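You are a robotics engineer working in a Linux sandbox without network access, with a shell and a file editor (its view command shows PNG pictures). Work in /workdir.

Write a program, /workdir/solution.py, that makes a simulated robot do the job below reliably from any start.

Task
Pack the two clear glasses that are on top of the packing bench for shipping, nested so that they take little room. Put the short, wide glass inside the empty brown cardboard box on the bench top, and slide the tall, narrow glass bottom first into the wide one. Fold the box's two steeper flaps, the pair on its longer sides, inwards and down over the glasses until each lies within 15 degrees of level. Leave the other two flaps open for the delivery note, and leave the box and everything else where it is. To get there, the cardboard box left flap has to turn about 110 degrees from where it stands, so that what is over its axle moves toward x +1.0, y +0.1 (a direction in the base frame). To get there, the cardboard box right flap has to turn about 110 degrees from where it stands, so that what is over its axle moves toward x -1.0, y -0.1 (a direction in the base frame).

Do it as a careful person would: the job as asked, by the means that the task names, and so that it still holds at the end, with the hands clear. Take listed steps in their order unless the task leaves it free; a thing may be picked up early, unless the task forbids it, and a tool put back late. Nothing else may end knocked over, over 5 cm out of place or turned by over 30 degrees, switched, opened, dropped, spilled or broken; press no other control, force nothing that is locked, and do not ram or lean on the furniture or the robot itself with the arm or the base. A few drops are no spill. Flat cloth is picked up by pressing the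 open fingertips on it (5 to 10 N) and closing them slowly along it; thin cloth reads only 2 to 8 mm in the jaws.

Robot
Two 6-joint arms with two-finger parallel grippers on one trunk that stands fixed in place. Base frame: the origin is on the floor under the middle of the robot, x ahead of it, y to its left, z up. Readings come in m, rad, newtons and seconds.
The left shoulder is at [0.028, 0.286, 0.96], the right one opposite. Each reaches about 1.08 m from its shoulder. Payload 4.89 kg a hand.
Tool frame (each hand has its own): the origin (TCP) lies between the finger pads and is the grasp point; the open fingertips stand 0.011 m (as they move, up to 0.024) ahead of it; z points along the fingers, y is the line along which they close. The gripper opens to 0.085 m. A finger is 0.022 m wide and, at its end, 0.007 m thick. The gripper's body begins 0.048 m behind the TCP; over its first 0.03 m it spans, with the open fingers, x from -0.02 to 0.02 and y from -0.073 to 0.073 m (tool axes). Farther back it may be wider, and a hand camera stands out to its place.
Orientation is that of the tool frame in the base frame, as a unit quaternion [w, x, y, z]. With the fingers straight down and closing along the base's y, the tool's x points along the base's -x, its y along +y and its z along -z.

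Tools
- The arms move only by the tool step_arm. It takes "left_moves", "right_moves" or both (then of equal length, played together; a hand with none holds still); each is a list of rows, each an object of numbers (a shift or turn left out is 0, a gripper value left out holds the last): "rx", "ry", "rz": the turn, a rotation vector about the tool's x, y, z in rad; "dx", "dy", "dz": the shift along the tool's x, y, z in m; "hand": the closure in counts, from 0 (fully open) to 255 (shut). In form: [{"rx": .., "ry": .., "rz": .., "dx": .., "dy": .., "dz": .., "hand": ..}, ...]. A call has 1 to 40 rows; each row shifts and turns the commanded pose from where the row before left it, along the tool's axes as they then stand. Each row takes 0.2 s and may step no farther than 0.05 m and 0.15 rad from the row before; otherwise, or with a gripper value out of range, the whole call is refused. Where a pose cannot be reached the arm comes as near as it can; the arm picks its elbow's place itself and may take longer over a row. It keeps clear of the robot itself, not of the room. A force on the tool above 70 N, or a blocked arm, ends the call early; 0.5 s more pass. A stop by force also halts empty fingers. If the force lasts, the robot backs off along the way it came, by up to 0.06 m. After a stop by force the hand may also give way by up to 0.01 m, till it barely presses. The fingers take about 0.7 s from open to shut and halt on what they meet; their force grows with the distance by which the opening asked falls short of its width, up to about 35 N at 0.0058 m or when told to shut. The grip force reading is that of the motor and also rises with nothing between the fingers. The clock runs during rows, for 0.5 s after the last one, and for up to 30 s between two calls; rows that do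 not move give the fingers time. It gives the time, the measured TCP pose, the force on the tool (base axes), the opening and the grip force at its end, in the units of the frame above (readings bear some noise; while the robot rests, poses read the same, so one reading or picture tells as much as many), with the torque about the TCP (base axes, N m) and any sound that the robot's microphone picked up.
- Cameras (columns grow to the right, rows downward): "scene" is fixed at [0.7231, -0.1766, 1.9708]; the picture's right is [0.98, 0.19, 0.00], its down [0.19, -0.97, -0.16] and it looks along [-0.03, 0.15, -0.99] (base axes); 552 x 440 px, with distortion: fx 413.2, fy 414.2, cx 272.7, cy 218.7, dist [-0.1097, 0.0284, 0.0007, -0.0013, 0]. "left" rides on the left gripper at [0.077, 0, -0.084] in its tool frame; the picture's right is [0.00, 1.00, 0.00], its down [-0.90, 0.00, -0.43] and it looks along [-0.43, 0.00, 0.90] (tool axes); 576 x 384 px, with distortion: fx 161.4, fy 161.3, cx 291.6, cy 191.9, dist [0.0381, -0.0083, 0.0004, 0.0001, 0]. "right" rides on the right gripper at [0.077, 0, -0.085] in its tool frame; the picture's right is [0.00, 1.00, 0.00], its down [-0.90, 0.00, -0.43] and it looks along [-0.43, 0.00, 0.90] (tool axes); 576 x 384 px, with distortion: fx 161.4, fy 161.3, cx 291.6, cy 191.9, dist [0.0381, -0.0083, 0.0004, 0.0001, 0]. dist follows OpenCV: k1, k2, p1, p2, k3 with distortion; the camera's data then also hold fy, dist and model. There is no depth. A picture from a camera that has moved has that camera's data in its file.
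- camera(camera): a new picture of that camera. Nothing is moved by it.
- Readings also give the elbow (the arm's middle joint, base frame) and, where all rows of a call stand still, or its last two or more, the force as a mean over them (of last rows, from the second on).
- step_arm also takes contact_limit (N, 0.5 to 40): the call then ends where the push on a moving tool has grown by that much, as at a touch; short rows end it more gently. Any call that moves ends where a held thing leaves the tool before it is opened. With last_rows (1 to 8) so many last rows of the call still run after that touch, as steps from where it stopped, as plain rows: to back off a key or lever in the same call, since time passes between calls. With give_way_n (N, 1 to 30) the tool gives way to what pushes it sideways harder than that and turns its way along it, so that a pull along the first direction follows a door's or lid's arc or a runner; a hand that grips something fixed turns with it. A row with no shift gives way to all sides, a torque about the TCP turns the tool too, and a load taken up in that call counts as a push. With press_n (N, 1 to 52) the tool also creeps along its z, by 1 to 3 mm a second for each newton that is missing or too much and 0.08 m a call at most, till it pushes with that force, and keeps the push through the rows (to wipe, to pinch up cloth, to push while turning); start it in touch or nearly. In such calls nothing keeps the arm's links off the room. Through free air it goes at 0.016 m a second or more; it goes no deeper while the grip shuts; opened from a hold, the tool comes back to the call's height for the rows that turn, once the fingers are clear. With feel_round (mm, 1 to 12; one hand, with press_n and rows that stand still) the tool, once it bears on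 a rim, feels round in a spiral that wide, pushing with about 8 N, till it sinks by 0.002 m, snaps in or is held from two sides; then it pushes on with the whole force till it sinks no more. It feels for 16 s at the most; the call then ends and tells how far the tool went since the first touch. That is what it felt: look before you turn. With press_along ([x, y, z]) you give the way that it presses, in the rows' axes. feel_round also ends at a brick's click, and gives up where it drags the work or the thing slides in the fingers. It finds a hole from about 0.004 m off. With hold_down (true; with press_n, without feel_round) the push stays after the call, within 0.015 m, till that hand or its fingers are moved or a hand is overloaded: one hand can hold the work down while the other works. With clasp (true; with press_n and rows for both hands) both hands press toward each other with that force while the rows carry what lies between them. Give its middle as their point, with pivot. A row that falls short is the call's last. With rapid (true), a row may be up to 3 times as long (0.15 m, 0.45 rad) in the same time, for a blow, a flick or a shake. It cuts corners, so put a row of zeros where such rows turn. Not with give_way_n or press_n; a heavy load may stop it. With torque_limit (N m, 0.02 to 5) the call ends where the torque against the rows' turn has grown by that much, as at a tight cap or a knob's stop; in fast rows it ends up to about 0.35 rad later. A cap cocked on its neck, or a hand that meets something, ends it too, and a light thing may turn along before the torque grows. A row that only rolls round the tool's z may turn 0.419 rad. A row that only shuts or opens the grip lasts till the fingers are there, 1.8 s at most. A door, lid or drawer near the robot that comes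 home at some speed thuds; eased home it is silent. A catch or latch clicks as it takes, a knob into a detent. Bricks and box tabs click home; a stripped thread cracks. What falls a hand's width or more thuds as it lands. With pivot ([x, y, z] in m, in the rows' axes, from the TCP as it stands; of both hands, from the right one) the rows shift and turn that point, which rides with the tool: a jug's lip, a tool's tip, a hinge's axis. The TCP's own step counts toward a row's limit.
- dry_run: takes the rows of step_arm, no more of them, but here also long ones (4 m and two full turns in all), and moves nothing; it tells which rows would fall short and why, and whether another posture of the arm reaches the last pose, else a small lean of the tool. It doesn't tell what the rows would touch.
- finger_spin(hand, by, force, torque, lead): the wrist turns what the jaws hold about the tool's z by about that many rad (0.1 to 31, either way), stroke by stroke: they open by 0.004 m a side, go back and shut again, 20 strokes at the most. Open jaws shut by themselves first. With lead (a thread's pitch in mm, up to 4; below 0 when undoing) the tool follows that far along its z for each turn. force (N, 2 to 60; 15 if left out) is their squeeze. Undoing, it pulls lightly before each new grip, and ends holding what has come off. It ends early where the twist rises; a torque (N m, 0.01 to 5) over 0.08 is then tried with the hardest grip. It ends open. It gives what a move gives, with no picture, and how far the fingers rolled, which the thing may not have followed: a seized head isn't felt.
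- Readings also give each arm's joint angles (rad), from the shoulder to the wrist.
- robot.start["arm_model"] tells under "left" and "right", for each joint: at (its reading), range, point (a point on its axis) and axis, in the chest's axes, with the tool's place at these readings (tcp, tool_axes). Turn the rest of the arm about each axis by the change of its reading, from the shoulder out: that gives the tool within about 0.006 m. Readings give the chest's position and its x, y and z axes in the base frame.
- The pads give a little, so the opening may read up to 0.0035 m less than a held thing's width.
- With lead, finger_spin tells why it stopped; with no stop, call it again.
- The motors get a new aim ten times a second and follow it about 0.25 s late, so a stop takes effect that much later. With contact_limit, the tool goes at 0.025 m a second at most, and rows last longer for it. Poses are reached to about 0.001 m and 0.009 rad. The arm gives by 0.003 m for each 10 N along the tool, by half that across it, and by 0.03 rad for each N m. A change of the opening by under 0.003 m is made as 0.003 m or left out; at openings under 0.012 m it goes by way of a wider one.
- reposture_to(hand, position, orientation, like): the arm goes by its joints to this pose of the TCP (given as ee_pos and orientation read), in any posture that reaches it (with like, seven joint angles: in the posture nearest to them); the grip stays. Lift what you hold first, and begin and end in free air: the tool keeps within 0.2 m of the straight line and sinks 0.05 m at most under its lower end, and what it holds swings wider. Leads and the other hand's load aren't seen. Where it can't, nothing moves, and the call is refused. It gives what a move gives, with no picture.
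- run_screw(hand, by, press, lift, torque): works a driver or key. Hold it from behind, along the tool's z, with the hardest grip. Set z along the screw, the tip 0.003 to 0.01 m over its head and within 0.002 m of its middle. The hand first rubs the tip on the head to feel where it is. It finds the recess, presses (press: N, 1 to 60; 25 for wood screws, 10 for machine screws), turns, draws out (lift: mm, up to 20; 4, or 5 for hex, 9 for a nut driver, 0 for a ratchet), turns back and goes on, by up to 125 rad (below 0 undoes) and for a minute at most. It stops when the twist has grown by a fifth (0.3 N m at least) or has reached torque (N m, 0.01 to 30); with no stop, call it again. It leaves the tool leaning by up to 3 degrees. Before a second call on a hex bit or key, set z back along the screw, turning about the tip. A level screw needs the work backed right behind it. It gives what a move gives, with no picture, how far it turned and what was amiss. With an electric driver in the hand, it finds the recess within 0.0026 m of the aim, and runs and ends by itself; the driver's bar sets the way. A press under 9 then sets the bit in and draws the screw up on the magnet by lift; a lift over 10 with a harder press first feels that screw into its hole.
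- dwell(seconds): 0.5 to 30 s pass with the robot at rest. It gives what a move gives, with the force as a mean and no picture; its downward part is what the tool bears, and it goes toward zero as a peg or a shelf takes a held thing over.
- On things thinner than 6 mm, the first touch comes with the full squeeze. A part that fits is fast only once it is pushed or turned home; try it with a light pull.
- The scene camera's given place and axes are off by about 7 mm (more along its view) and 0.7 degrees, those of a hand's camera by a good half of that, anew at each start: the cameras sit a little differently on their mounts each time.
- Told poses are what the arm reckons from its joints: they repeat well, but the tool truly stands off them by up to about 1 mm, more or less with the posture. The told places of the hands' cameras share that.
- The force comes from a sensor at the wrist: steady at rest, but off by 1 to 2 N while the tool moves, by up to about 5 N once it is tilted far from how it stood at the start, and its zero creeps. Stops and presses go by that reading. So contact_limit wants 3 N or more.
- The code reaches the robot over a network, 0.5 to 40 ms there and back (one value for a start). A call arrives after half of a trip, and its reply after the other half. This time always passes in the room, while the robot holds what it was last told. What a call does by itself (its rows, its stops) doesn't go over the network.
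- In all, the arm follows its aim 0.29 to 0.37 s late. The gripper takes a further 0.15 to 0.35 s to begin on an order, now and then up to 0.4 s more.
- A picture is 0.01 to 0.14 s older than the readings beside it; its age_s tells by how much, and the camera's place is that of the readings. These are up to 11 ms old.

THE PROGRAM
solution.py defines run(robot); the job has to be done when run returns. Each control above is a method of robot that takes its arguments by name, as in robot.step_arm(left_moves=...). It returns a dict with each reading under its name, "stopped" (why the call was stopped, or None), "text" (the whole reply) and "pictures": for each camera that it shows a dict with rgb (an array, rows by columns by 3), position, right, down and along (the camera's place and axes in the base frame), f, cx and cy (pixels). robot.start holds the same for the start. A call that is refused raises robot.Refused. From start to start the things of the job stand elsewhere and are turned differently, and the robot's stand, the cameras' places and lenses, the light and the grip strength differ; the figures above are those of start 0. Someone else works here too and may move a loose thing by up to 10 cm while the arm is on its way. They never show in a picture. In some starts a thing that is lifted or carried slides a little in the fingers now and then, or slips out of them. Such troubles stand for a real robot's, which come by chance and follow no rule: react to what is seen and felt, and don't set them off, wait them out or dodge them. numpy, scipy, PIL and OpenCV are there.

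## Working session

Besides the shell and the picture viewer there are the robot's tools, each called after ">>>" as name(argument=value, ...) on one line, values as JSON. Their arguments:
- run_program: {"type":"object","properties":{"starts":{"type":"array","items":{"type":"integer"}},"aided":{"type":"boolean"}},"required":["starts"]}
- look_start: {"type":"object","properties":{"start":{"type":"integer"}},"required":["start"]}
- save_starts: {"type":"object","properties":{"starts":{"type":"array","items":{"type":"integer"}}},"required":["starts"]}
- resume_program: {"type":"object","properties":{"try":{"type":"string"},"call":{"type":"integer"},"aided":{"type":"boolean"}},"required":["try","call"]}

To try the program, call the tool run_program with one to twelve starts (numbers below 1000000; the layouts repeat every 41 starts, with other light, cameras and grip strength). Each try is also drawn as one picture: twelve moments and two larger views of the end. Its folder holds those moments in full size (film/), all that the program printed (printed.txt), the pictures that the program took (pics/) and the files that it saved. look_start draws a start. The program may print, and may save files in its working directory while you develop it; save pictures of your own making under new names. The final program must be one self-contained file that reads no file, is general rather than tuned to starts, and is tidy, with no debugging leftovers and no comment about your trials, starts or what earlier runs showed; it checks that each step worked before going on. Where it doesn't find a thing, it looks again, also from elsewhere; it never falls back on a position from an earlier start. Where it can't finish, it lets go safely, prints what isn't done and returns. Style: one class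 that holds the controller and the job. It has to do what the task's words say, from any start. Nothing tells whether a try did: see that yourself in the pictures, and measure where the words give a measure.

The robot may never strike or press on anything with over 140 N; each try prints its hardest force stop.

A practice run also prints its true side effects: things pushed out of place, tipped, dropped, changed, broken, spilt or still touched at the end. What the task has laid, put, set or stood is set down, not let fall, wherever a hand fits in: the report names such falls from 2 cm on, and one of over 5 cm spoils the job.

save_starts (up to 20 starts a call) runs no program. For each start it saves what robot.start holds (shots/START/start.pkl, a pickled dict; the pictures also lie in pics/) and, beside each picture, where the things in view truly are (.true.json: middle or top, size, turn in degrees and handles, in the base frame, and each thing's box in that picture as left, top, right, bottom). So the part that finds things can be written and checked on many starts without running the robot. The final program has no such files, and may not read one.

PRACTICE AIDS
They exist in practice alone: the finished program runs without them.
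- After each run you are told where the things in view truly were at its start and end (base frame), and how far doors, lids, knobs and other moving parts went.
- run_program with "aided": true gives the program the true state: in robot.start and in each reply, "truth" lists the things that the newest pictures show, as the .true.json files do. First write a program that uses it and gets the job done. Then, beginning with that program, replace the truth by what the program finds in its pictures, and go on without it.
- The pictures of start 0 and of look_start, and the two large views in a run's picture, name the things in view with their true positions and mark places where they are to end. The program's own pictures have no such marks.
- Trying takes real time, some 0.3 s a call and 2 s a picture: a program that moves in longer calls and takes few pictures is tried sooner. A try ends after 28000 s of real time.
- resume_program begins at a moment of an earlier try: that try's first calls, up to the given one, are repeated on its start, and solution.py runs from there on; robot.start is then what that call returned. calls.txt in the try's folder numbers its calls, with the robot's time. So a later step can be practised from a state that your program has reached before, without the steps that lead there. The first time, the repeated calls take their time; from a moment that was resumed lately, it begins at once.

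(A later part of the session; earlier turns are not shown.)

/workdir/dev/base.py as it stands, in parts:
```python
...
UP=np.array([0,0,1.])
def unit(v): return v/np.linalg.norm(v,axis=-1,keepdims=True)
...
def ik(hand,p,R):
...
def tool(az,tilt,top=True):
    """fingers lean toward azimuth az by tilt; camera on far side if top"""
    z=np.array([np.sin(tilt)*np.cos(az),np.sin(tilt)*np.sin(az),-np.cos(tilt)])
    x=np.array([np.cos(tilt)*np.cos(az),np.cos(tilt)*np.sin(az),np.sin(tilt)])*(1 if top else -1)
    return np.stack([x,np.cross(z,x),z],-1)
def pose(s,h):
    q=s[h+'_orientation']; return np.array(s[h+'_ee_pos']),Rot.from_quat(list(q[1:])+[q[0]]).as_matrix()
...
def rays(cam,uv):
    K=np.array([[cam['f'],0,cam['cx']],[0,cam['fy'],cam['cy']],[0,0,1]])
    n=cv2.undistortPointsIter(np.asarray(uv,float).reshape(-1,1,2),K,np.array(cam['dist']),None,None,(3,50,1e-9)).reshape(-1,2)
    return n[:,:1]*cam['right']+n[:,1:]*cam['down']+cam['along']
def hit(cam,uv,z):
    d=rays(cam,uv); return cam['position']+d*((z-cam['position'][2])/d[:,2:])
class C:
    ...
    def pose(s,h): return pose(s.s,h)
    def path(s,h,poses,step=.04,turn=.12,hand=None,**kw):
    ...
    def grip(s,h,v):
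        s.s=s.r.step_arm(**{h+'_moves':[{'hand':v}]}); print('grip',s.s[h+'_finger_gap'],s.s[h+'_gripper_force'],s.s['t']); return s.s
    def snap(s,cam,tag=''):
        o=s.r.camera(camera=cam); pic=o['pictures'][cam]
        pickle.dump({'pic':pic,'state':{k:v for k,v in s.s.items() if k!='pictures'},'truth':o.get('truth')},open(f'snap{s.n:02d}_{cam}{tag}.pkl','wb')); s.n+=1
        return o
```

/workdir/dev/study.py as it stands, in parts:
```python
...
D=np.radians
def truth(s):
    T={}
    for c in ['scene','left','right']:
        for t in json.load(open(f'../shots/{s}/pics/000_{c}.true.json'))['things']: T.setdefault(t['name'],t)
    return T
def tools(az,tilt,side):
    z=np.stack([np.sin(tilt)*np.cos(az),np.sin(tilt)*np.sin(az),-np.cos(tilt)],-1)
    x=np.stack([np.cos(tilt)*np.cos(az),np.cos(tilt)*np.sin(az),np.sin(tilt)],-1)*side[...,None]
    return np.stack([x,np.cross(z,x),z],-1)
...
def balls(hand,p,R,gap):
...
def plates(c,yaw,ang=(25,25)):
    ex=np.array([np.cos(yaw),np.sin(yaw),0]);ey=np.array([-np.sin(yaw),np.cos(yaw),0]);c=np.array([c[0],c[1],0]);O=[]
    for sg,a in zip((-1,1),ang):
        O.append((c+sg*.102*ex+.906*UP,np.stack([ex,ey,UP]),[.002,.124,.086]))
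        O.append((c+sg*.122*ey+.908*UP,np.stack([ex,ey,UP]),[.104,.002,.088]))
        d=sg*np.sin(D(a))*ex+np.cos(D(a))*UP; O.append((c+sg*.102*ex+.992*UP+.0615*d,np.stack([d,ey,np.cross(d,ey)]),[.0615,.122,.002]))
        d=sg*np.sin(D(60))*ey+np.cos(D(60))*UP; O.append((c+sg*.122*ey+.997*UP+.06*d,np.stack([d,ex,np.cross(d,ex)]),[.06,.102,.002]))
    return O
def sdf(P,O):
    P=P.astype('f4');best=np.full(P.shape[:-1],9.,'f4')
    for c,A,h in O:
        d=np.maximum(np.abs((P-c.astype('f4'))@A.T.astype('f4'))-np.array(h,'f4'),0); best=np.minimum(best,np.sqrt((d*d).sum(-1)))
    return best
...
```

```bash
cd /workdir/dev && cat > study2.py <<'E'
from study import *
for i in range(9):
    d=pickle.load(open(f'../runs/002_start0/snap{i:02d}_right.pkl','rb'));p,R=pose(d['state'],'right');c=d['pic']
    print((R.T@(c['position']-p)).round(4),(R.T@c['along']).round(4),(R.T@c['right']).round(4))
for s in range(20):
    T=truth(s); b=T['cardboard box']; yaw=D(b['yaw'])
    hand='right'
    base=np.array([.06,-.42]); d=np.array(b['centre'][:2])-base; az0=np.arctan2(d[1],d[0])
    near=0 if np.cos(az0-yaw)>0 else 1
    line=f"{s:2d} d={np.linalg.norm(d):.3f} rel={np.degrees((az0-yaw+np.pi/2)%np.pi-np.pi/2):4.0f} g={np.linalg.norm(np.array(T['tea glass']['centre'][:2])-base):.3f}"
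    for op in (25,42,58):
        ang=[25,25];ang[near]=op;O=plates(b['centre'],yaw,ang);line+=' |'
        for th in (0,10,15,20,25,30):
            u,v,az,sd=[g.ravel() for g in np.meshgrid(np.linspace(-.05,.05,7),np.linspace(-.07,.07,9),az0+D(np.arange(-90,91,15)),[1.,-1.])]
            p=np.stack([b['centre'][0]+u*np.cos(yaw)-v*np.sin(yaw),b['centre'][1]+u*np.sin(yaw)+v*np.cos(yaw),0*u+.901],-1)
            R=tools(az,D(th)+0*az,sd); q,sp=ik(hand,p,R); ok=(sp>.004)&(abs(q[:,6])<3)
            if not ok.any(): line+='  --- '; continue
            P,rad,q,sp=balls(hand,p[ok],R[ok],.085); cl=(sdf(P,O)-rad).min(1); i=cl.argmax()
            line+=f" {cl[i]*1000:3.0f}{'t' if sd[ok][i]>0 else 'b'} "
    print(line)
E
python3 study2.py; python3 -c "
import cv2,numpy as np
a=cv2.imread('../runs/002_start0/film/02_16s.png');b=cv2.imread('../runs/002_start0/film/04_26s.png')
cv2.imwrite('/workdir/view/h2.png',np.hstack([cv2.resize(a[250:400,200:450],None,fx=3.5,fy=3.5,interpolation=cv2.INTER_CUBIC),cv2.resize(b[60:210,150:400],None,fx=3.5,fy=3.5,interpolation=cv2.INTER_CUBIC)]))"
```

```text
[ 0.0771 -0.0004 -0.0856] [-4.291e-01 -4.000e-04  9.032e-01] [-1.2e-03  1.0e+00 -1.0e-04]
[ 0.078  -0.0008 -0.0842] [-4.291e-01  8.000e-04  9.032e-01] [ 4.e-04  1.e+00 -6.e-04]
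[ 0.0775 -0.0007 -0.0853] [-0.4301 -0.      0.9028] [-8.000e-04  9.999e-01 -3.000e-04]
[ 0.0776 -0.0008 -0.085 ] [-4.302e-01  8.000e-04  9.027e-01] [ 3.e-04  1.e+00 -9.e-04]
[ 0.0774 -0.0006 -0.0851] [-4.306e-01  2.000e-04  9.025e-01] [-1.3e-03  1.0e+00 -9.0e-04]
[ 0.0776 -0.0008 -0.0848] [-0.4303  0.002   0.9027] [-3.0e-04  1.0e+00 -2.3e-03]
[ 0.0777 -0.0007 -0.0852] [-0.4287  0.0017  0.9034] [ 0.      1.0001 -0.0019]
[ 0.0776 -0.0005 -0.085 ] [-0.429   0.0012  0.9033] [-8.0e-04  1.0e+00 -1.8e-03]
[ 0.0773 -0.0006 -0.0854] [-0.4282  0.0014  0.9037] [-4.0e-04  1.0e+00 -1.8e-03]
 0 d=0.941 rel=  25 g=0.962 |   3b    5t    4t    8t    6t    4t  |  15t   25t   24t   19t   14t   11t  |  15t   29t   29t   24t   18t   11t 
 1 d=0.914 rel= -18 g=0.929 |  -3t   -3t   -5t   -8t  -12t  -11t  |  18t   16b   13b    8b    4t   -0t  |  27t   28t   27t   27b   21t   18t 
 2 d=0.902 rel= -30 g=0.972 |  -1t   -3t   -4t   -9t  -10t   -6t  |  18t   17t   15t   11t    6t    0t  |  30t   27t   30t   27t   28b   25t 
 3 d=0.966 rel= -83 g=0.844 |   9t   17t   18t   11t    5t    6t  |   9t   25t   19t   20t   10t   11t  |   9t   25t   29t   21t   22t   11t 
 4 d=0.968 rel= -18 g=0.919 | -11t  -11t  -10t  -19t  -12t  -11t  | -11t    2t   -1t   -7t   -9t  -16t  | -11t   13t   19t   11t    6t    1t 
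 5 d=1.005 rel=  36 g=0.831 |  ---   -8t  -10t   -3t   -2t   -9t  |  ---   -5t    0t    4t   -2t   -5t  |  ---   -5t    2t    4t   -2t   -1t 
 6 d=0.859 rel=   8 g=0.807 |  15b   17t   19t   19t   19t   19t  |  29b   25t   23t   23t   22t   21b  |  29b   30t   27t   30t   22t   22b 
 7 d=0.942 rel= -78 g=0.746 |  11t   12t   15t   15t    8t    5t  |  26t   26t   23t   18b   11b    5t  |  28t   29t   26t   23t   21t   11t 
 8 d=0.951 rel= -10 g=0.916 |  -3t   -8t  -10t  -15t  -16t  -15t  |  12t    3t   -0t   -1t   -8t  -16t  |  12t   26t   20t   17t    8t   10b 
 9 d=0.918 rel=  21 g=0.779 |  13b   13t   16t   19t   16t    7t  |  27b   25t   24t   23t   22t   12t  |  27b   30t   32t   23t   22t   15b 
10 d=0.923 rel= -77 g=0.662 |  12b   12t   21t   21t   16t    8t  |  25t   27t   29t   24t   17b   11t  |  31t   28t   29t   24t   21t   18t 
11 d=0.931 rel= -75 g=0.881 |  10t   12t   13t   17t   14t    6t  |  22t   26t   27t   22t   15b    6t  |  30t   27t   27t   24t   21t   11t 
12 d=0.908 rel=  82 g=0.900 |  29t   30t   29t   26t   23t   20t  |  29t   30t   29t   26t   23t   20t  |  29t   30t   29t   26t   23t   20t 
13 d=0.974 rel=  -2 g=0.908 |  ---  -15t  -19t  -21t  -18t  -18t  |  ---   -3t   -7t  -11t  -15t  -19t  |  ---   11t   16t   10t    3t   -3t 
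14 d=0.922 rel=  85 g=0.896 |  27t   29t   28t   25t   25t   20t  |  27t   29t   28t   25t   25t   20t  |  27t   29t   28t   25t   25t   20t 
15 d=0.986 rel= -84 g=0.939 |  ---   13t   17t    9t    4t    1t  |  ---   13t   17t    9t    4t    2t  |  ---   13t   17t    9t    4t    2t 
16 d=0.920 rel= -74 g=0.938 |   9t   12t   19t   15t   17t   11t  |  23t   25t   28t   25t   18t   11t  |  31t   28t   29t   25t   21t   21t 
17 d=0.997 rel= -51 g=1.016 |  ---   -9t   -7t   -6t   -5t   -7t  |  ---   -4t   -4t   -8t  -10t   -3t  |  ---   -4t   10t    8t   -3t   -6t 
18 d=0.852 rel= -30 g=0.870 |   3b    1t   -0t   -2t   -9t   -5t  |  24b   23t   22t   17t   12t    9t  |  30b   27t   30t   28t   29t   31t 
19 d=0.941 rel= -73 g=0.972 |   8t    9t   10t   11t   10t    4t  |  20t   23t   25t   19t   13b    4t  |  26t   29t   25t   20t   20t   10t 
```

View /workdir/view/h2.png

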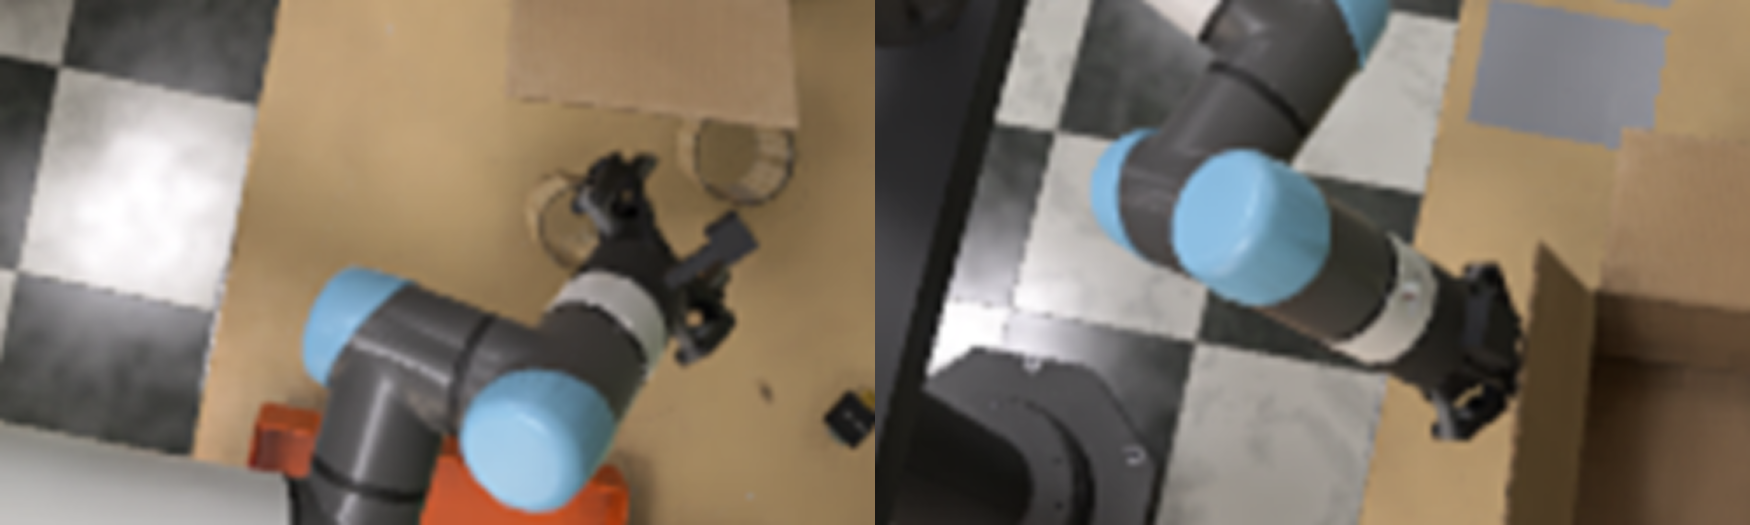

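```bash
cd /workdir/dev && cat > e2.py <<'E'
def run(robot):
    c=C(robot); D=np.radians
    h='right'
    def tr(o=None):
        o=o or c.s
        print('   ',[(t['name'],t['centre'],t.get('tilt'),t.get('foot_top_z')) for t in o.get('truth',[]) if 'glass' in t['name']])
    seq=[([.55,-.35,1.2],Rot.from_rotvec([0,0,D(a)]).as_matrix()@tool(0,0,False)) for a in (-50,-100,-150)]
    c.path(h,seq)
    Q=tool(D(40),D(20)); W=np.array([.798,-.309,.912]); T=np.array([.921,-.351,.938])
    c.path(h,[(W+[0,0,.12],Q),(W+[0,0,.04],Q)])
    p0,R0=c.pose(h)
    for row in [{'dy':.0004}]*5+[{'rx':.002}]*5+[{}]*2:
        c.s=robot.step_arm(right_moves=[row]); p,R=c.pose(h); print(row,(R0.T@(p-p0)*1000).round(1),(Rot.from_matrix(R0.T@R).as_rotvec()*1000).round(1))
    c.path(h,[(W+[0,0,.04],Q)]); c.snap(h)
    G=W-.009*UP+.006*Q[:,2]
    c.path(h,[(G+[0,0,.035],Q)]); c.snap(h)
    c.path(h,[(G,Q)],step=.005,contact_limit=4); c.snap(h); tr()
    c.grip(h,255); c.snap(h); tr()
    c.path(h,[(G+[0,0,.05],Q)],step=.01); c.snap(h); tr()
    Q2=tool(D(40),D(45))
    c.path(h,[(G+[0,0,.1],Q2)]); c.s=robot.dwell(seconds=10); print(c.s['right_ft_force'],c.s['right_ft_torque']); c.snap(h); tr()
    c.path(h,[(G+[0,0,.02],Q)]); c.snap(h); tr()
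    o=c.path(h,[(G+[0,0,-.01],Q)],step=.002,contact_limit=4); print(o['text'][:1500]); tr(); print(c.pose(h)[0]-G)
    c.grip(h,0); tr()
    c.path(h,[(G+[0,0,.05],Q)],step=.01); c.snap(h); tr()
    G2=T-.009*UP-.003*Q[:,2]
    c.path(h,[(G+[0,0,.09],Q),(G2+[0,0,.05],Q)]); c.snap(h)
    c.path(h,[(G2,Q)],step=.005,contact_limit=4); c.grip(h,255); c.snap(h); tr()
    c.path(h,[(G2+[0,0,.12],Q)],step=.02); c.s=robot.dwell(seconds=1); print(c.s['right_ft_force']); c.snap(h); tr()
    G3=G2+(W-T)*[1,1,0]
    c.path(h,[(G3+[0,0,.11],Q)],step=.02); c.snap(h); tr()
    c.path(h,[(G3+[0,0,.03],Q)],step=.005,contact_limit=4)
    c.path(h,[(G3+[0,0,0],Q)],step=.002,contact_limit=4); print(c.pose(h)[0]-G3); c.snap(h); tr()
    c.grip(h,0); c.path(h,[(G3+[0,0,.08],Q)],step=.01); c.snap(h); tr()
E
cat base.py e2.py > ../solution.py
```

```text
(no output)
```

>>> run_program(starts=[7], aided=true)

```text
start 7: the program ran to its end; ended at 67 s after 49 calls; force stops 0; side effects: none; picture: runs/003_start7/film.png
truly, at the start (base frame, m): tea glass middle [0.798, -0.309, 0.866], turned -103.0 degrees; cardboard box middle [0.89, 0.026, 0.906], turned -74.0 degrees; drinking glass middle [0.921, -0.351, 0.879], turned 133.0 degrees; cardboard box left flap middle [0.855, 0.149, 1.048], turned to 25.0 degrees (shut -90.0, open 60.0); cardboard box right flap middle [0.925, -0.097, 1.048], turned to 25.0 degrees (shut -90.0, open 60.0)
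truly, at the end (base frame, m): tea glass middle [0.798, -0.31, 0.866], turned -103.0 degrees; cardboard box middle [0.89, 0.026, 0.906], turned -74.0 degrees; drinking glass middle [0.799, -0.309, 0.891], turned 136.0 degrees; cardboard box left flap middle [0.855, 0.149, 1.048], turned to 25.0 degrees (shut -90.0, open 60.0); cardboard box right flap middle [0.925, -0.097, 1.048], turned to 25.0 degrees (shut -90.0, open 60.0); cardboard box front flap middle [0.722, -0.022, 1.027], turned to 60.0 degrees (shut -90.0, open 60.0); hire remotes drawer middle [0.768, -0.453, 0.719], slid to 0.0 (shut 0.0, open 0.312); dispatch tray middle [0.81, -0.62, 0.85], turned -90.0 degrees; video adaptor middle [1.146, -0.407, 0.828], turned 147.0 degrees
truly, parts that move: cardboard box left flap turns from -90 (shut) to 60 (open) degrees: 25 at the start, 25 to 25 on the way, 25 at the end; cardboard box right flap turns from -90 (shut) to 60 (open) degrees: 25 at the start, 25 to 25 on the way, 25 at the end; cardboard box front flap turns from -90 (shut) to 60 (open) degrees: 60 at the start, 60 to 60 on the way, 60 at the end; hire remotes drawer slides from 0 (shut) to 312 (open) mm: 0 at the start, 0 to 0 on the way, 0 at the end; brackets drawer slides from 0 (shut) to 312 (open) mm: 0 at the start, 0 to 0 on the way, 0 at the end; cardboard box back flap turns from -90 (shut) to 60 (open) degrees: 60 at the start, 60 to 60 on the way, 60 at the end
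as was asked; the commanded pose now lies on the row's line, as far along as the tool got
    [('tea glass', [0.798, -0.31, 0.866], 1, [0.82, 0.913]), ('drinking glass', [0.921, -0.351, 0.879], 0, [0.82, 0.938])]
[ 0.00032798 -0.00011908  0.00053816]
grip 0.0853 0.0 43.5
    [('tea glass', [0.798, -0.31, 0.866], 0, [0.82, 0.912]), ('drinking glass', [0.921, -0.351, 0.879], 0, [0.82, 0.938])]
right t 45.2 err [ 0.  -0.2  0.3] [-0.0023  0.0039  0.0001] F [-0.8, 0.4, -0.2] q [-0.112, 0.538, 0.0, 1.492, 2.271, 1.323, 2.361] pics []
    [('tea glass', [0.798, -0.31, 0.866], 0, [0.82, 0.912]), ('drinking glass', [0.921, -0.351, 0.879], 0, [0.82, 0.938])]
right t 46.9 err [-0.4  0.5 -0.2] [ 0.0079 -0.0011  0.0016] F [-0.8, 1.2, 0.7] q [-0.152, 0.792, 0.0, 0.965, 1.993, 1.304, 2.321] pics []
right t 49.5 err [ 0.3 -0.6 -0.1] [-0.002  -0.0026  0.0001] F [-0.4, -0.1, 0.7] q [-0.15, 0.827, 0.0, 1.037, 2.101, 1.312, 2.323] pics []
grip 0.0628 28.7 51.4
    [('tea glass', [0.798, -0.31, 0.866], 0, [0.82, 0.912]), ('drinking glass', [0.922, -0.352, 0.879], 0, [0.82, 0.938])]
right t 53.4 err [ 0.6  0.7 -0. ] [-0.002  -0.0026  0.0001] F [0.3, 0.1, -2.1] q [-0.148, 0.771, 0.0, 0.822, 1.834, 1.312, 2.325] pics []
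[0.1, -0.1, -1.7]
    [('tea glass', [0.798, -0.31, 0.866], 0, [0.82, 0.912]), ('drinking glass', [0.922, -0.35, 0.999], 0, [0.94, 1.058])]
right t 57.1 err [-0.7 -0.2 -0.3] [-0.0011  0.0065  0.0005] F [-0.7, -0.3, -2.3] q [-0.115, 0.454, 0.0, 1.365, 2.059, 1.321, 2.36] pics []
    [('tea glass', [0.798, -0.31, 0.866], 0, [0.82, 0.912]), ('drinking glass', [0.798, -0.31, 0.988], 0, [0.929, 1.047])]
right t 60.9 err [0.9 0.7 0.4] [-0.0005 -0.0021  0.0022] F [-1.0, 0.1, -0.9] q [-0.113, 0.517, 0.0, 1.487, 2.251, 1.319, 2.36] pics []
STOP stopped in row 12 (right hand): the force on the tool changed by as much as was asked; the commanded pose now lies on the row's line, as far along as the tool got
right t 63.9 err [ 0.3  1.1 12.9] [-0.0005 -0.0021  0.0022] F [-0.2, -0.6, -1.5] q [-0.113, 0.534, 0.0, 1.508, 2.29, 1.319, 2.36] pics []
[0.00028601 0.00105954 0.01288092]
    [('tea glass', [0.798, -0.31, 0.866], 0, [0.82, 0.912]), ('drinking glass', [0.799, -0.309, 0.891], 1, [0.832, 0.951])]
grip 0.0853 0.0 65.2
right t 67.2 err [ 0.1 -0.6 -0. ] [-0.0005 -0.0021  0.0022] F [-1.3, 0.5, -0.1] q [-0.115, 0.473, 0.0, 1.419, 2.14, 1.319, 2.358] pics []
    [('tea glass', [0.798, -0.31, 0.866], 0, [0.82, 0.912]), ('drinking glass', [0.799, -0.309, 0.891], 0, [0.832, 0.95])]
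```

```bash
cd /workdir/runs/003_start7 && head -42 printed.txt | cut -c1-170 | grep -v '^left' | sed 's/ q \[.*//; s/, (.drinking.*//' ; python3 -c "
import pickle,cv2,numpy as np,glob
g=[pickle.load(open(f,'rb'))['pic']['rgb'][:,:,::-1][60:360,96:496] for f in sorted(glob.glob('snap*.pkl'))]
while len(g)%4: g.append(0*g[0])
cv2.imwrite('/workdir/view/h.png',np.vstack([np.hstack(g[i:i+4]) for i in range(0,len(g),4)]))
"
```

```text
right t 5.4 err [ 0.1  0.1 -0.3] [0.0014 0.0024 0.0003] F [-0.8, 0.6, 0.8]
right t 8.1 err [ 0.1  0.  -0.1] [-0.0028 -0.0004 -0.0005] F [-0.1, 0.2, 0.5]
{'dy': 0.0004} [-0.5  0.8 -0.3] [0. 0. 0.]
{'dy': 0.0004} [-0.6  0.9 -0.3] [0. 0. 0.]
{'dy': 0.0004} [0.1 1.5 0.1] [0. 0. 0.]
{'dy': 0.0004} [-0.5  2.2 -0.2] [0. 0. 0.]
{'dy': 0.0004} [-0.5  2.3 -0.2] [0. 0. 0.]
{'rx': 0.002} [-0.5  2.3 -0.2] [0. 0. 0.]
{'rx': 0.002} [-0.5  2.3 -0.2] [0. 0. 0.]
{'rx': 0.002} [-0.5  2.3 -0.2] [0. 0. 0.]
{'rx': 0.002} [-0.7  2.2 -0.1] [6.5 5.  2.4]
{'rx': 0.002} [-0.5  2.3 -0.2] [6.5 5.  2.4]
{} [-0.5  2.3 -0.2] [6.5 5.  2.4]
{} [-0.5  2.3 -0.2] [6.5 5.  2.4]
right t 19.1 err [ 0.3 -0.4  0.3] [-0.002   0.0058  0.0067] F [0.0, 0.5, 0.0]
right t 20.0 err [-0.1  0.7  0.2] [-0.0047 -0.0011 -0.0008] F [0.0, 0.6, 1.2]
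right t 22.3 err [0.1 0.2 0.5] [ 0.0039 -0.0005 -0.0008] F [-0.8, 0.0, 1.1]
    [('tea glass', [0.798, -0.309, 0.866], 0, [0.82, 0.912])
grip 0.0792 28.6 24.1
    [('tea glass', [0.798, -0.31, 0.866], 0, [0.82, 0.912])
right t 25.8 err [ 0.5 -0.8 -0.9] [-0.0002 -0.0019  0.0004] F [-0.3, 0.4, -3.5]
    [('tea glass', [0.798, -0.311, 0.915], 0, [0.869, 0.961])
right t 27.3 err [-0.2  0.6  0.8] [ 0.0019  0.0053 -0.0034] F [0.0, 0.5, -2.7]
[-0.1, 0.0, -2.4] [-0.06, 0.03, -0.03]
    [('tea glass', [0.809, -0.3, 0.968], 25, [0.903, 1.033])
right t 39.3 err [-0.9 -0.3  0.4] [-0.0014 -0.0045 -0.0001] F [0.0, -0.1, -1.5]
    [('tea glass', [0.797, -0.31, 0.886], 1, [0.84, 0.933])
STOP stopped in row 13 (right hand): the force on the tool changed by as much as was asked; the commanded pose now lies on the row's line, as far along as the tool got
right t 42.5 err [ 0.3 -0.1 10.5] [-0.0023  0.0039  0.0001] F [-0.3, -0.2, -1.4]
t: 42.5
right_ee_pos: [0.7999, -0.3078, 0.8979]
right_orientation: [-0.059, 0.926, 0.337, 0.161]
right_ft_force: [-0.3, -0.2, -1.4]
right_ft_torque: [0.01, -0.09, -0.03]
```

View /workdir/view/h.png

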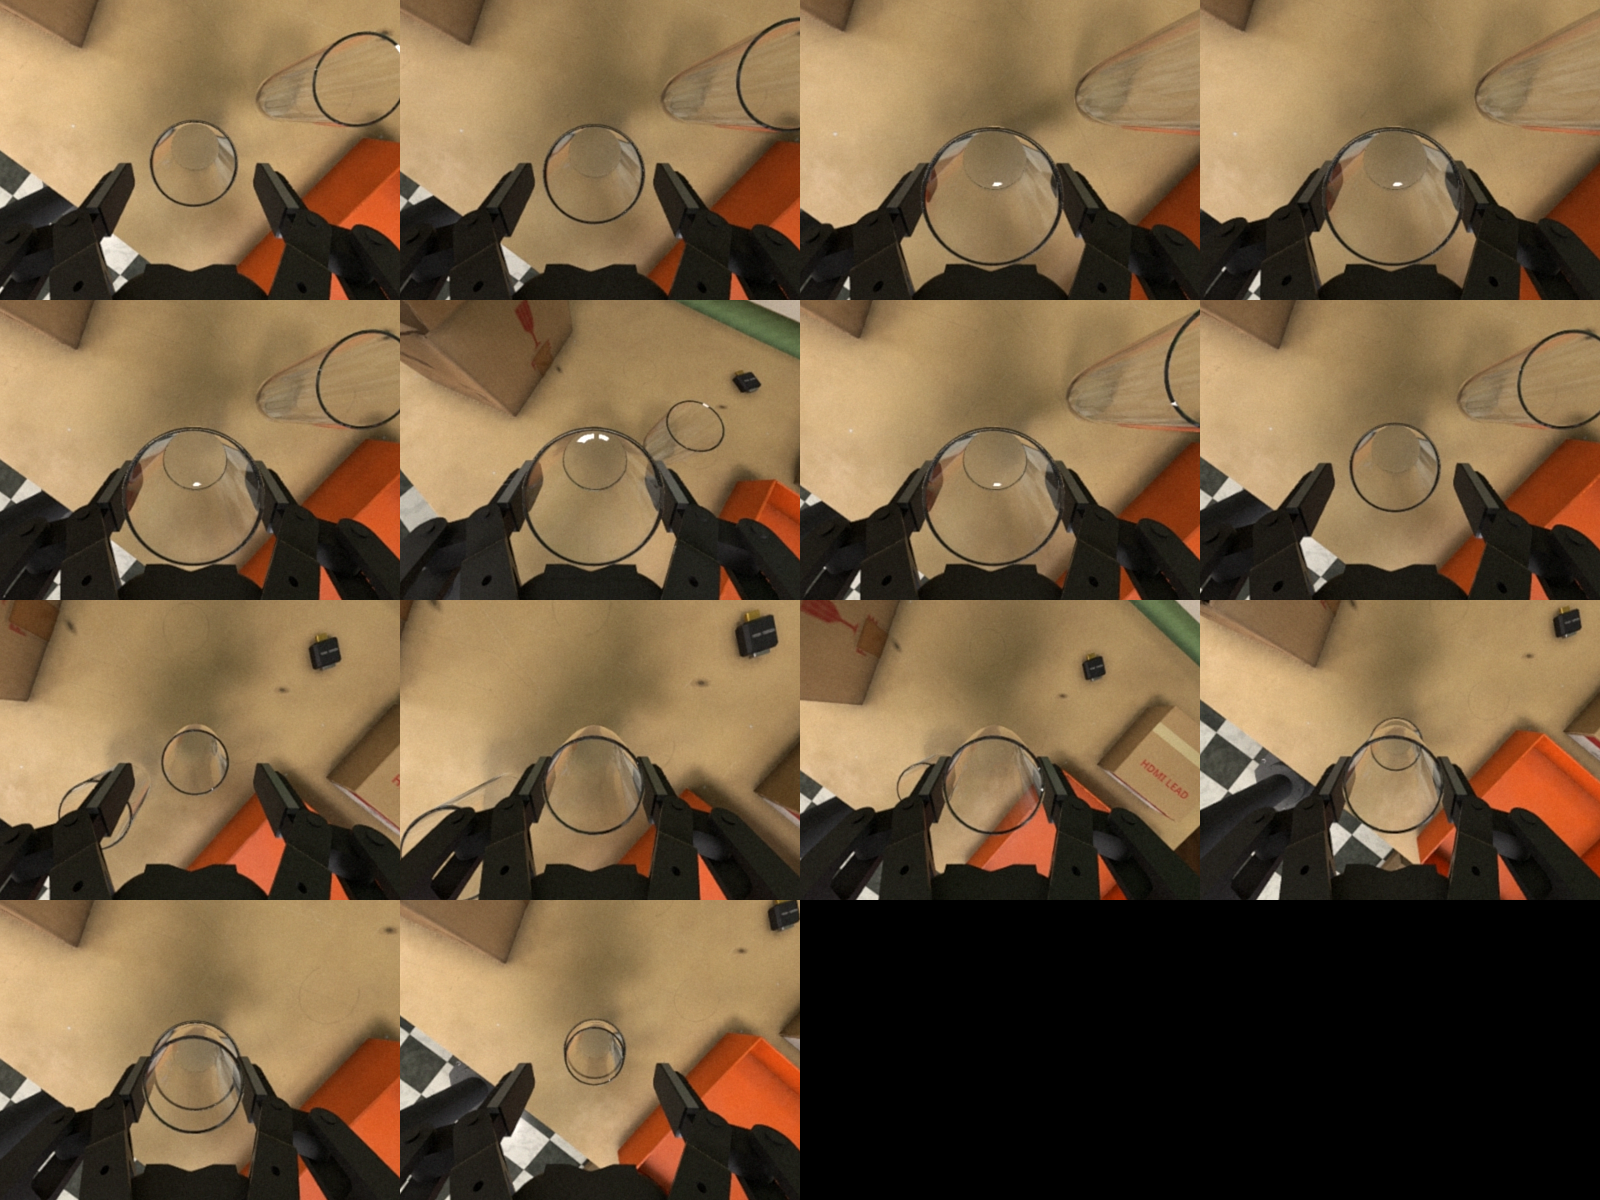

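```bash
cd /workdir/dev && cat > t3.py <<'E'
from base import *
import glob
Q=tool(np.radians(40),np.radians(20))
for f in sorted(glob.glob('../runs/003_start7/snap*.pkl')):
    d=pickle.load(open(f,'rb'));p,R=pose(d['state'],'right');c=d['pic']
    C=np.stack([c['right'],c['down'],c['along']],1)
    a=np.arcsin(.43); M=np.array([[0,1,0],[-np.cos(a),0,-np.sin(a)],[-np.sin(a),0,np.cos(a)]]).T
    print((R.T@(c['position']-p)).round(4),'cam-vs-told',(Rot.from_matrix(R.T@C@M.T).as_rotvec()*1e3).round(1),'told-vs-aim',(Rot.from_matrix(Q.T@R).as_rotvec()*1e3).round(1),'cam-vs-aim',(Rot.from_matrix(Q.T@C@M.T).as_rotvec()*1e3).round(1), d['state']['right_joint angles'])
E
python3 t3.py; grep -n "stopped in row 13" -A22 ../runs/003_start7/printed.txt | cut -c1-250 | tail -12; cat ../runs/003_start7/pics/*right.json | head -c 600
```

```text
[ 0.0776 -0.0001 -0.0848] cam-vs-told [ 0.2 -2.4 -0.9] told-vs-aim [ 4.4 -5.7 -5.6] cam-vs-aim [ 4.5 -8.1 -6.5] [-0.113, 0.531, 0.0, 1.489, 2.257, 1.321, 2.353]
[ 0.0775  0.0003 -0.0852] cam-vs-told [1.1 0.3 0.4] told-vs-aim [-4.3 -2.1 -0.7] cam-vs-aim [-3.2 -1.8 -0.3] [-0.11, 0.553, 0.0, 1.511, 2.313, 1.325, 2.365]
[ 0.0774  0.0006 -0.0848] cam-vs-told [1.3 0.7 0.5] told-vs-aim [2.2 2.8 1.7] cam-vs-aim [3.5 3.6 2.2] [-0.113, 0.595, 0.0, 1.545, 2.386, 1.316, 2.363]
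[ 0.0774  0.0004 -0.0847] cam-vs-told [ 0.1 -1.   0.3] told-vs-aim [3.4 5.4 1.9] cam-vs-aim [3.5 4.3 2.2] [-0.113, 0.595, 0.0, 1.546, 2.388, 1.314, 2.363]
[ 0.0777 -0.     -0.085 ] cam-vs-told [-1.  -3.   1.2] told-vs-aim [-1.2  1.4 -0.8] cam-vs-aim [-2.1 -1.6  0.3] [-0.112, 0.538, 0.0, 1.496, 2.281, 1.323, 2.363]
[ 0.0771  0.0004 -0.0849] cam-vs-told [ 1.8 -0.  -0. ] told-vs-aim [ -2.7 436.4   3.9] cam-vs-aim [ -0.9 436.4   3.5] [-0.216, 0.456, 0.0, 1.726, 2.733, 0.977, 2.403]
[ 0.0775  0.0001 -0.085 ] cam-vs-told [ 0.9 -1.6 -0.8] told-vs-aim [-3.7  2.6 -1.3] cam-vs-aim [-2.8  0.9 -2. ] [-0.112, 0.567, 0.0, 1.532, 2.349, 1.321, 2.361]
[ 0.0772 -0.0002 -0.0846] cam-vs-told [ 1.5 -1.3 -0.4] told-vs-aim [ 0.7 -4.5  0.2] cam-vs-aim [ 2.2 -5.8 -0.2] [-0.112, 0.538, 0.0, 1.492, 2.271, 1.323, 2.361]
[ 0.0773  0.0001 -0.0847] cam-vs-told [ 0.  -0.9 -0.4] told-vs-aim [5.6 5.9 0.4] cam-vs-aim [ 5.6  5.  -0.1] [-0.152, 0.792, 0.0, 0.965, 1.993, 1.304, 2.321]
[ 0.0774 -0.0004 -0.0849] cam-vs-told [ 0.3  0.6 -1.1] told-vs-aim [-3.   0.7 -1.2] cam-vs-aim [-2.7  1.3 -2.3] [-0.15, 0.826, 0.0, 1.037, 2.103, 1.312, 2.323]
[ 0.0775  0.0001 -0.0848] cam-vs-told [ 0.6  0.8 -1.2] told-vs-aim [-3.   0.7 -1.2] cam-vs-aim [-2.4  1.5 -2.4] [-0.148, 0.771, 0.0, 0.824, 1.834, 1.312, 2.325]
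[ 0.0776 -0.0001 -0.0854] cam-vs-told [ 0.3  0.7 -0. ] told-vs-aim [ 3.3 -5.7  0.6] cam-vs-aim [ 3.6 -5.   0.6] [-0.115, 0.454, 0.0, 1.365, 2.059, 1.321, 2.36]
[ 0.0774  0.0002 -0.0852] cam-vs-told [0.  0.1 1.2] told-vs-aim [-0.8  1.3 -2.7] cam-vs-aim [-0.8  1.3 -1.4] [-0.113, 0.534, 0.0, 1.508, 2.29, 1.319, 2.36]
[ 0.0776  0.0002 -0.0848] cam-vs-told [0.3 0.1 1.3] told-vs-aim [-0.8  1.3 -2.7] cam-vs-aim [-0.6  1.4 -1.3] [-0.115, 0.473, 0.0, 1.419, 2.14, 1.319, 2.358]
61-right t 53.4 err [ 0.6  0.7 -0. ] [-0.002  -0.0026  0.0001] F [0.3, 0.1, -2.1] q [-0.148, 0.771, 0.0, 0.822, 1.834, 1.312, 2.325] pics []
62-[0.1, -0.1, -1.7]
63-    [('tea glass', [0.798, -0.31, 0.866], 0, [0.82, 0.912]), ('drinking glass', [0.922, -0.35, 0.999], 0, [0.94, 1.058])]
64-right t 57.1 err [-0.7 -0.2 -0.3] [-0.0011  0.0065  0.0005] F [-0.7, -0.3, -2.3] q [-0.115, 0.454, 0.0, 1.365, 2.059, 1.321, 2.36] pics []
65-    [('tea glass', [0.798, -0.31, 0.866], 0, [0.82, 0.912]), ('drinking glass', [0.798, -0.31, 0.988], 0, [0.929, 1.047])]
66-right t 60.9 err [0.9 0.7 0.4] [-0.0005 -0.0021  0.0022] F [-1.0, 0.1, -0.9] q [-0.113, 0.517, 0.0, 1.487, 2.251, 1.319, 2.36] pics []
67-STOP stopped in row 12 (right hand): the force on the tool changed by as much as was asked; the commanded pose now lies on the row's line, as far along as the tool got
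68-right t 63.9 err [ 0.3  1.1 12.9] [-0.0005 -0.0021  0.0022] F [-0.2, -0.6, -1.5] q [-0.113, 0.534, 0.0, 1.508, 2.29, 1.319, 2.36] pics []
69-[0.00028601 0.00105954 0.01288092]
70-    [('tea glass', [0.798, -0.31, 0.866], 0, [0.82, 0.912]), ('drinking glass', [0.799, -0.309, 0.891], 1, [0.832, 0.951])]
71-grip 0.0853 0.0 65.2
72-right t 67.2 err [ 0.1 -0.6 -0. ] [-0.0005 -0.0021  0.0022] F [-1.3, 0.5, -0.1] q [-0.115, 0.473, 0.0, 1.419, 2.14, 1.319, 2.358] pics []
{"position": [0.3288, -0.2447, 1.3662], "right": [0.0005, 1.0, 0.0008], "down": [0.9025, -0.0007, 0.4306], "along": [0.4306, 0.0004, -0.9025], "f": 161.4, "cx": 291.6, "cy": 191.9, "fy": 161.3, "dist": [0.0381, -0.0083, 0.0004, 0.0001, 0], "model": "radial", "age_s": 0.034}{"position": [0.8323, -0.2806, 1.0583], "right": [0.6487, -0.7611, -0.002], "down": [-0.7569, -0.6453, 0.1033], "along": [-0.08, -0.0655, -0.9947], "f": 161.4, "cx": 291.6, "cy": 191.9, "fy": 161.3, "dist": [0.0381, -0.0083, 0.0004, 0.0001, 0], "model": "radial", "age_s": 0.023}{"position": [0.833, -0.2787, 1.0391], "right":
```

```bash
cd /workdir/dev && cat > t4.py <<'E'
from base import *
cam=lambda s:pickle.load(open(f'../shots/{s}/start.pkl','rb'))['pictures']['scene']
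def tri(obs):
    A=np.zeros((3,3));b=np.zeros(3)
    for s,uv in obs:
        c=cam(s);d=unit(rays(c,[uv])[0]);M=np.eye(3)-np.outer(d,d);A+=M;b+=M@c['position']
    return np.linalg.solve(A,b).round(3)
print('handle end',tri([(1,(91,30)),(2,(124,86)),(0,(448,15)),(18,(500,117)),(8,(434,420)),(9,(457,43))]))
print('handle hinge',tri([(1,(183,77)),(0,(422,116)),(18,(444,187)),(8,(352,394))]))
print('dispenser',tri([(2,(50,100)),(18,(510,76)),(9,(437,18)),(15,(490,52))]))
for s,uv in ((0,(262,130)),(13,(250,230)),(16,(200,250)),(17,(200,232)),(19,(400,231)),(1,(400,302))): print(s,'front edge',hit(cam(s),[uv],.82).round(3))
for s,uv in ((0,(448,15)),(13,(515,287)),(17,(508,398)),(19,(531,383))): print(s,'handle',hit(cam(s),[uv],.99).round(3))
E
python3 t4.py
```

```text
handle end [1.049 0.538 1.048]
handle hinge [1.057 0.362 0.884]
dispenser [1.011 0.708 0.998]
0 front edge [[0.608 0.255 0.82 ]]
13 front edge [[ 0.671 -0.188  0.82 ]]
16 front edge [[ 0.634 -0.334  0.82 ]]
17 front edge [[ 0.636 -0.291  0.82 ]]
19 front edge [[0.667 0.272 0.82 ]]
1 front edge [[ 0.613 -0.342  0.82 ]]
0 handle [[1.06  0.622 0.99 ]]
13 handle [[1.116 0.623 0.99 ]]
17 handle [[1.053 0.609 0.99 ]]
19 handle [[1.11 0.57 0.99]]
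```

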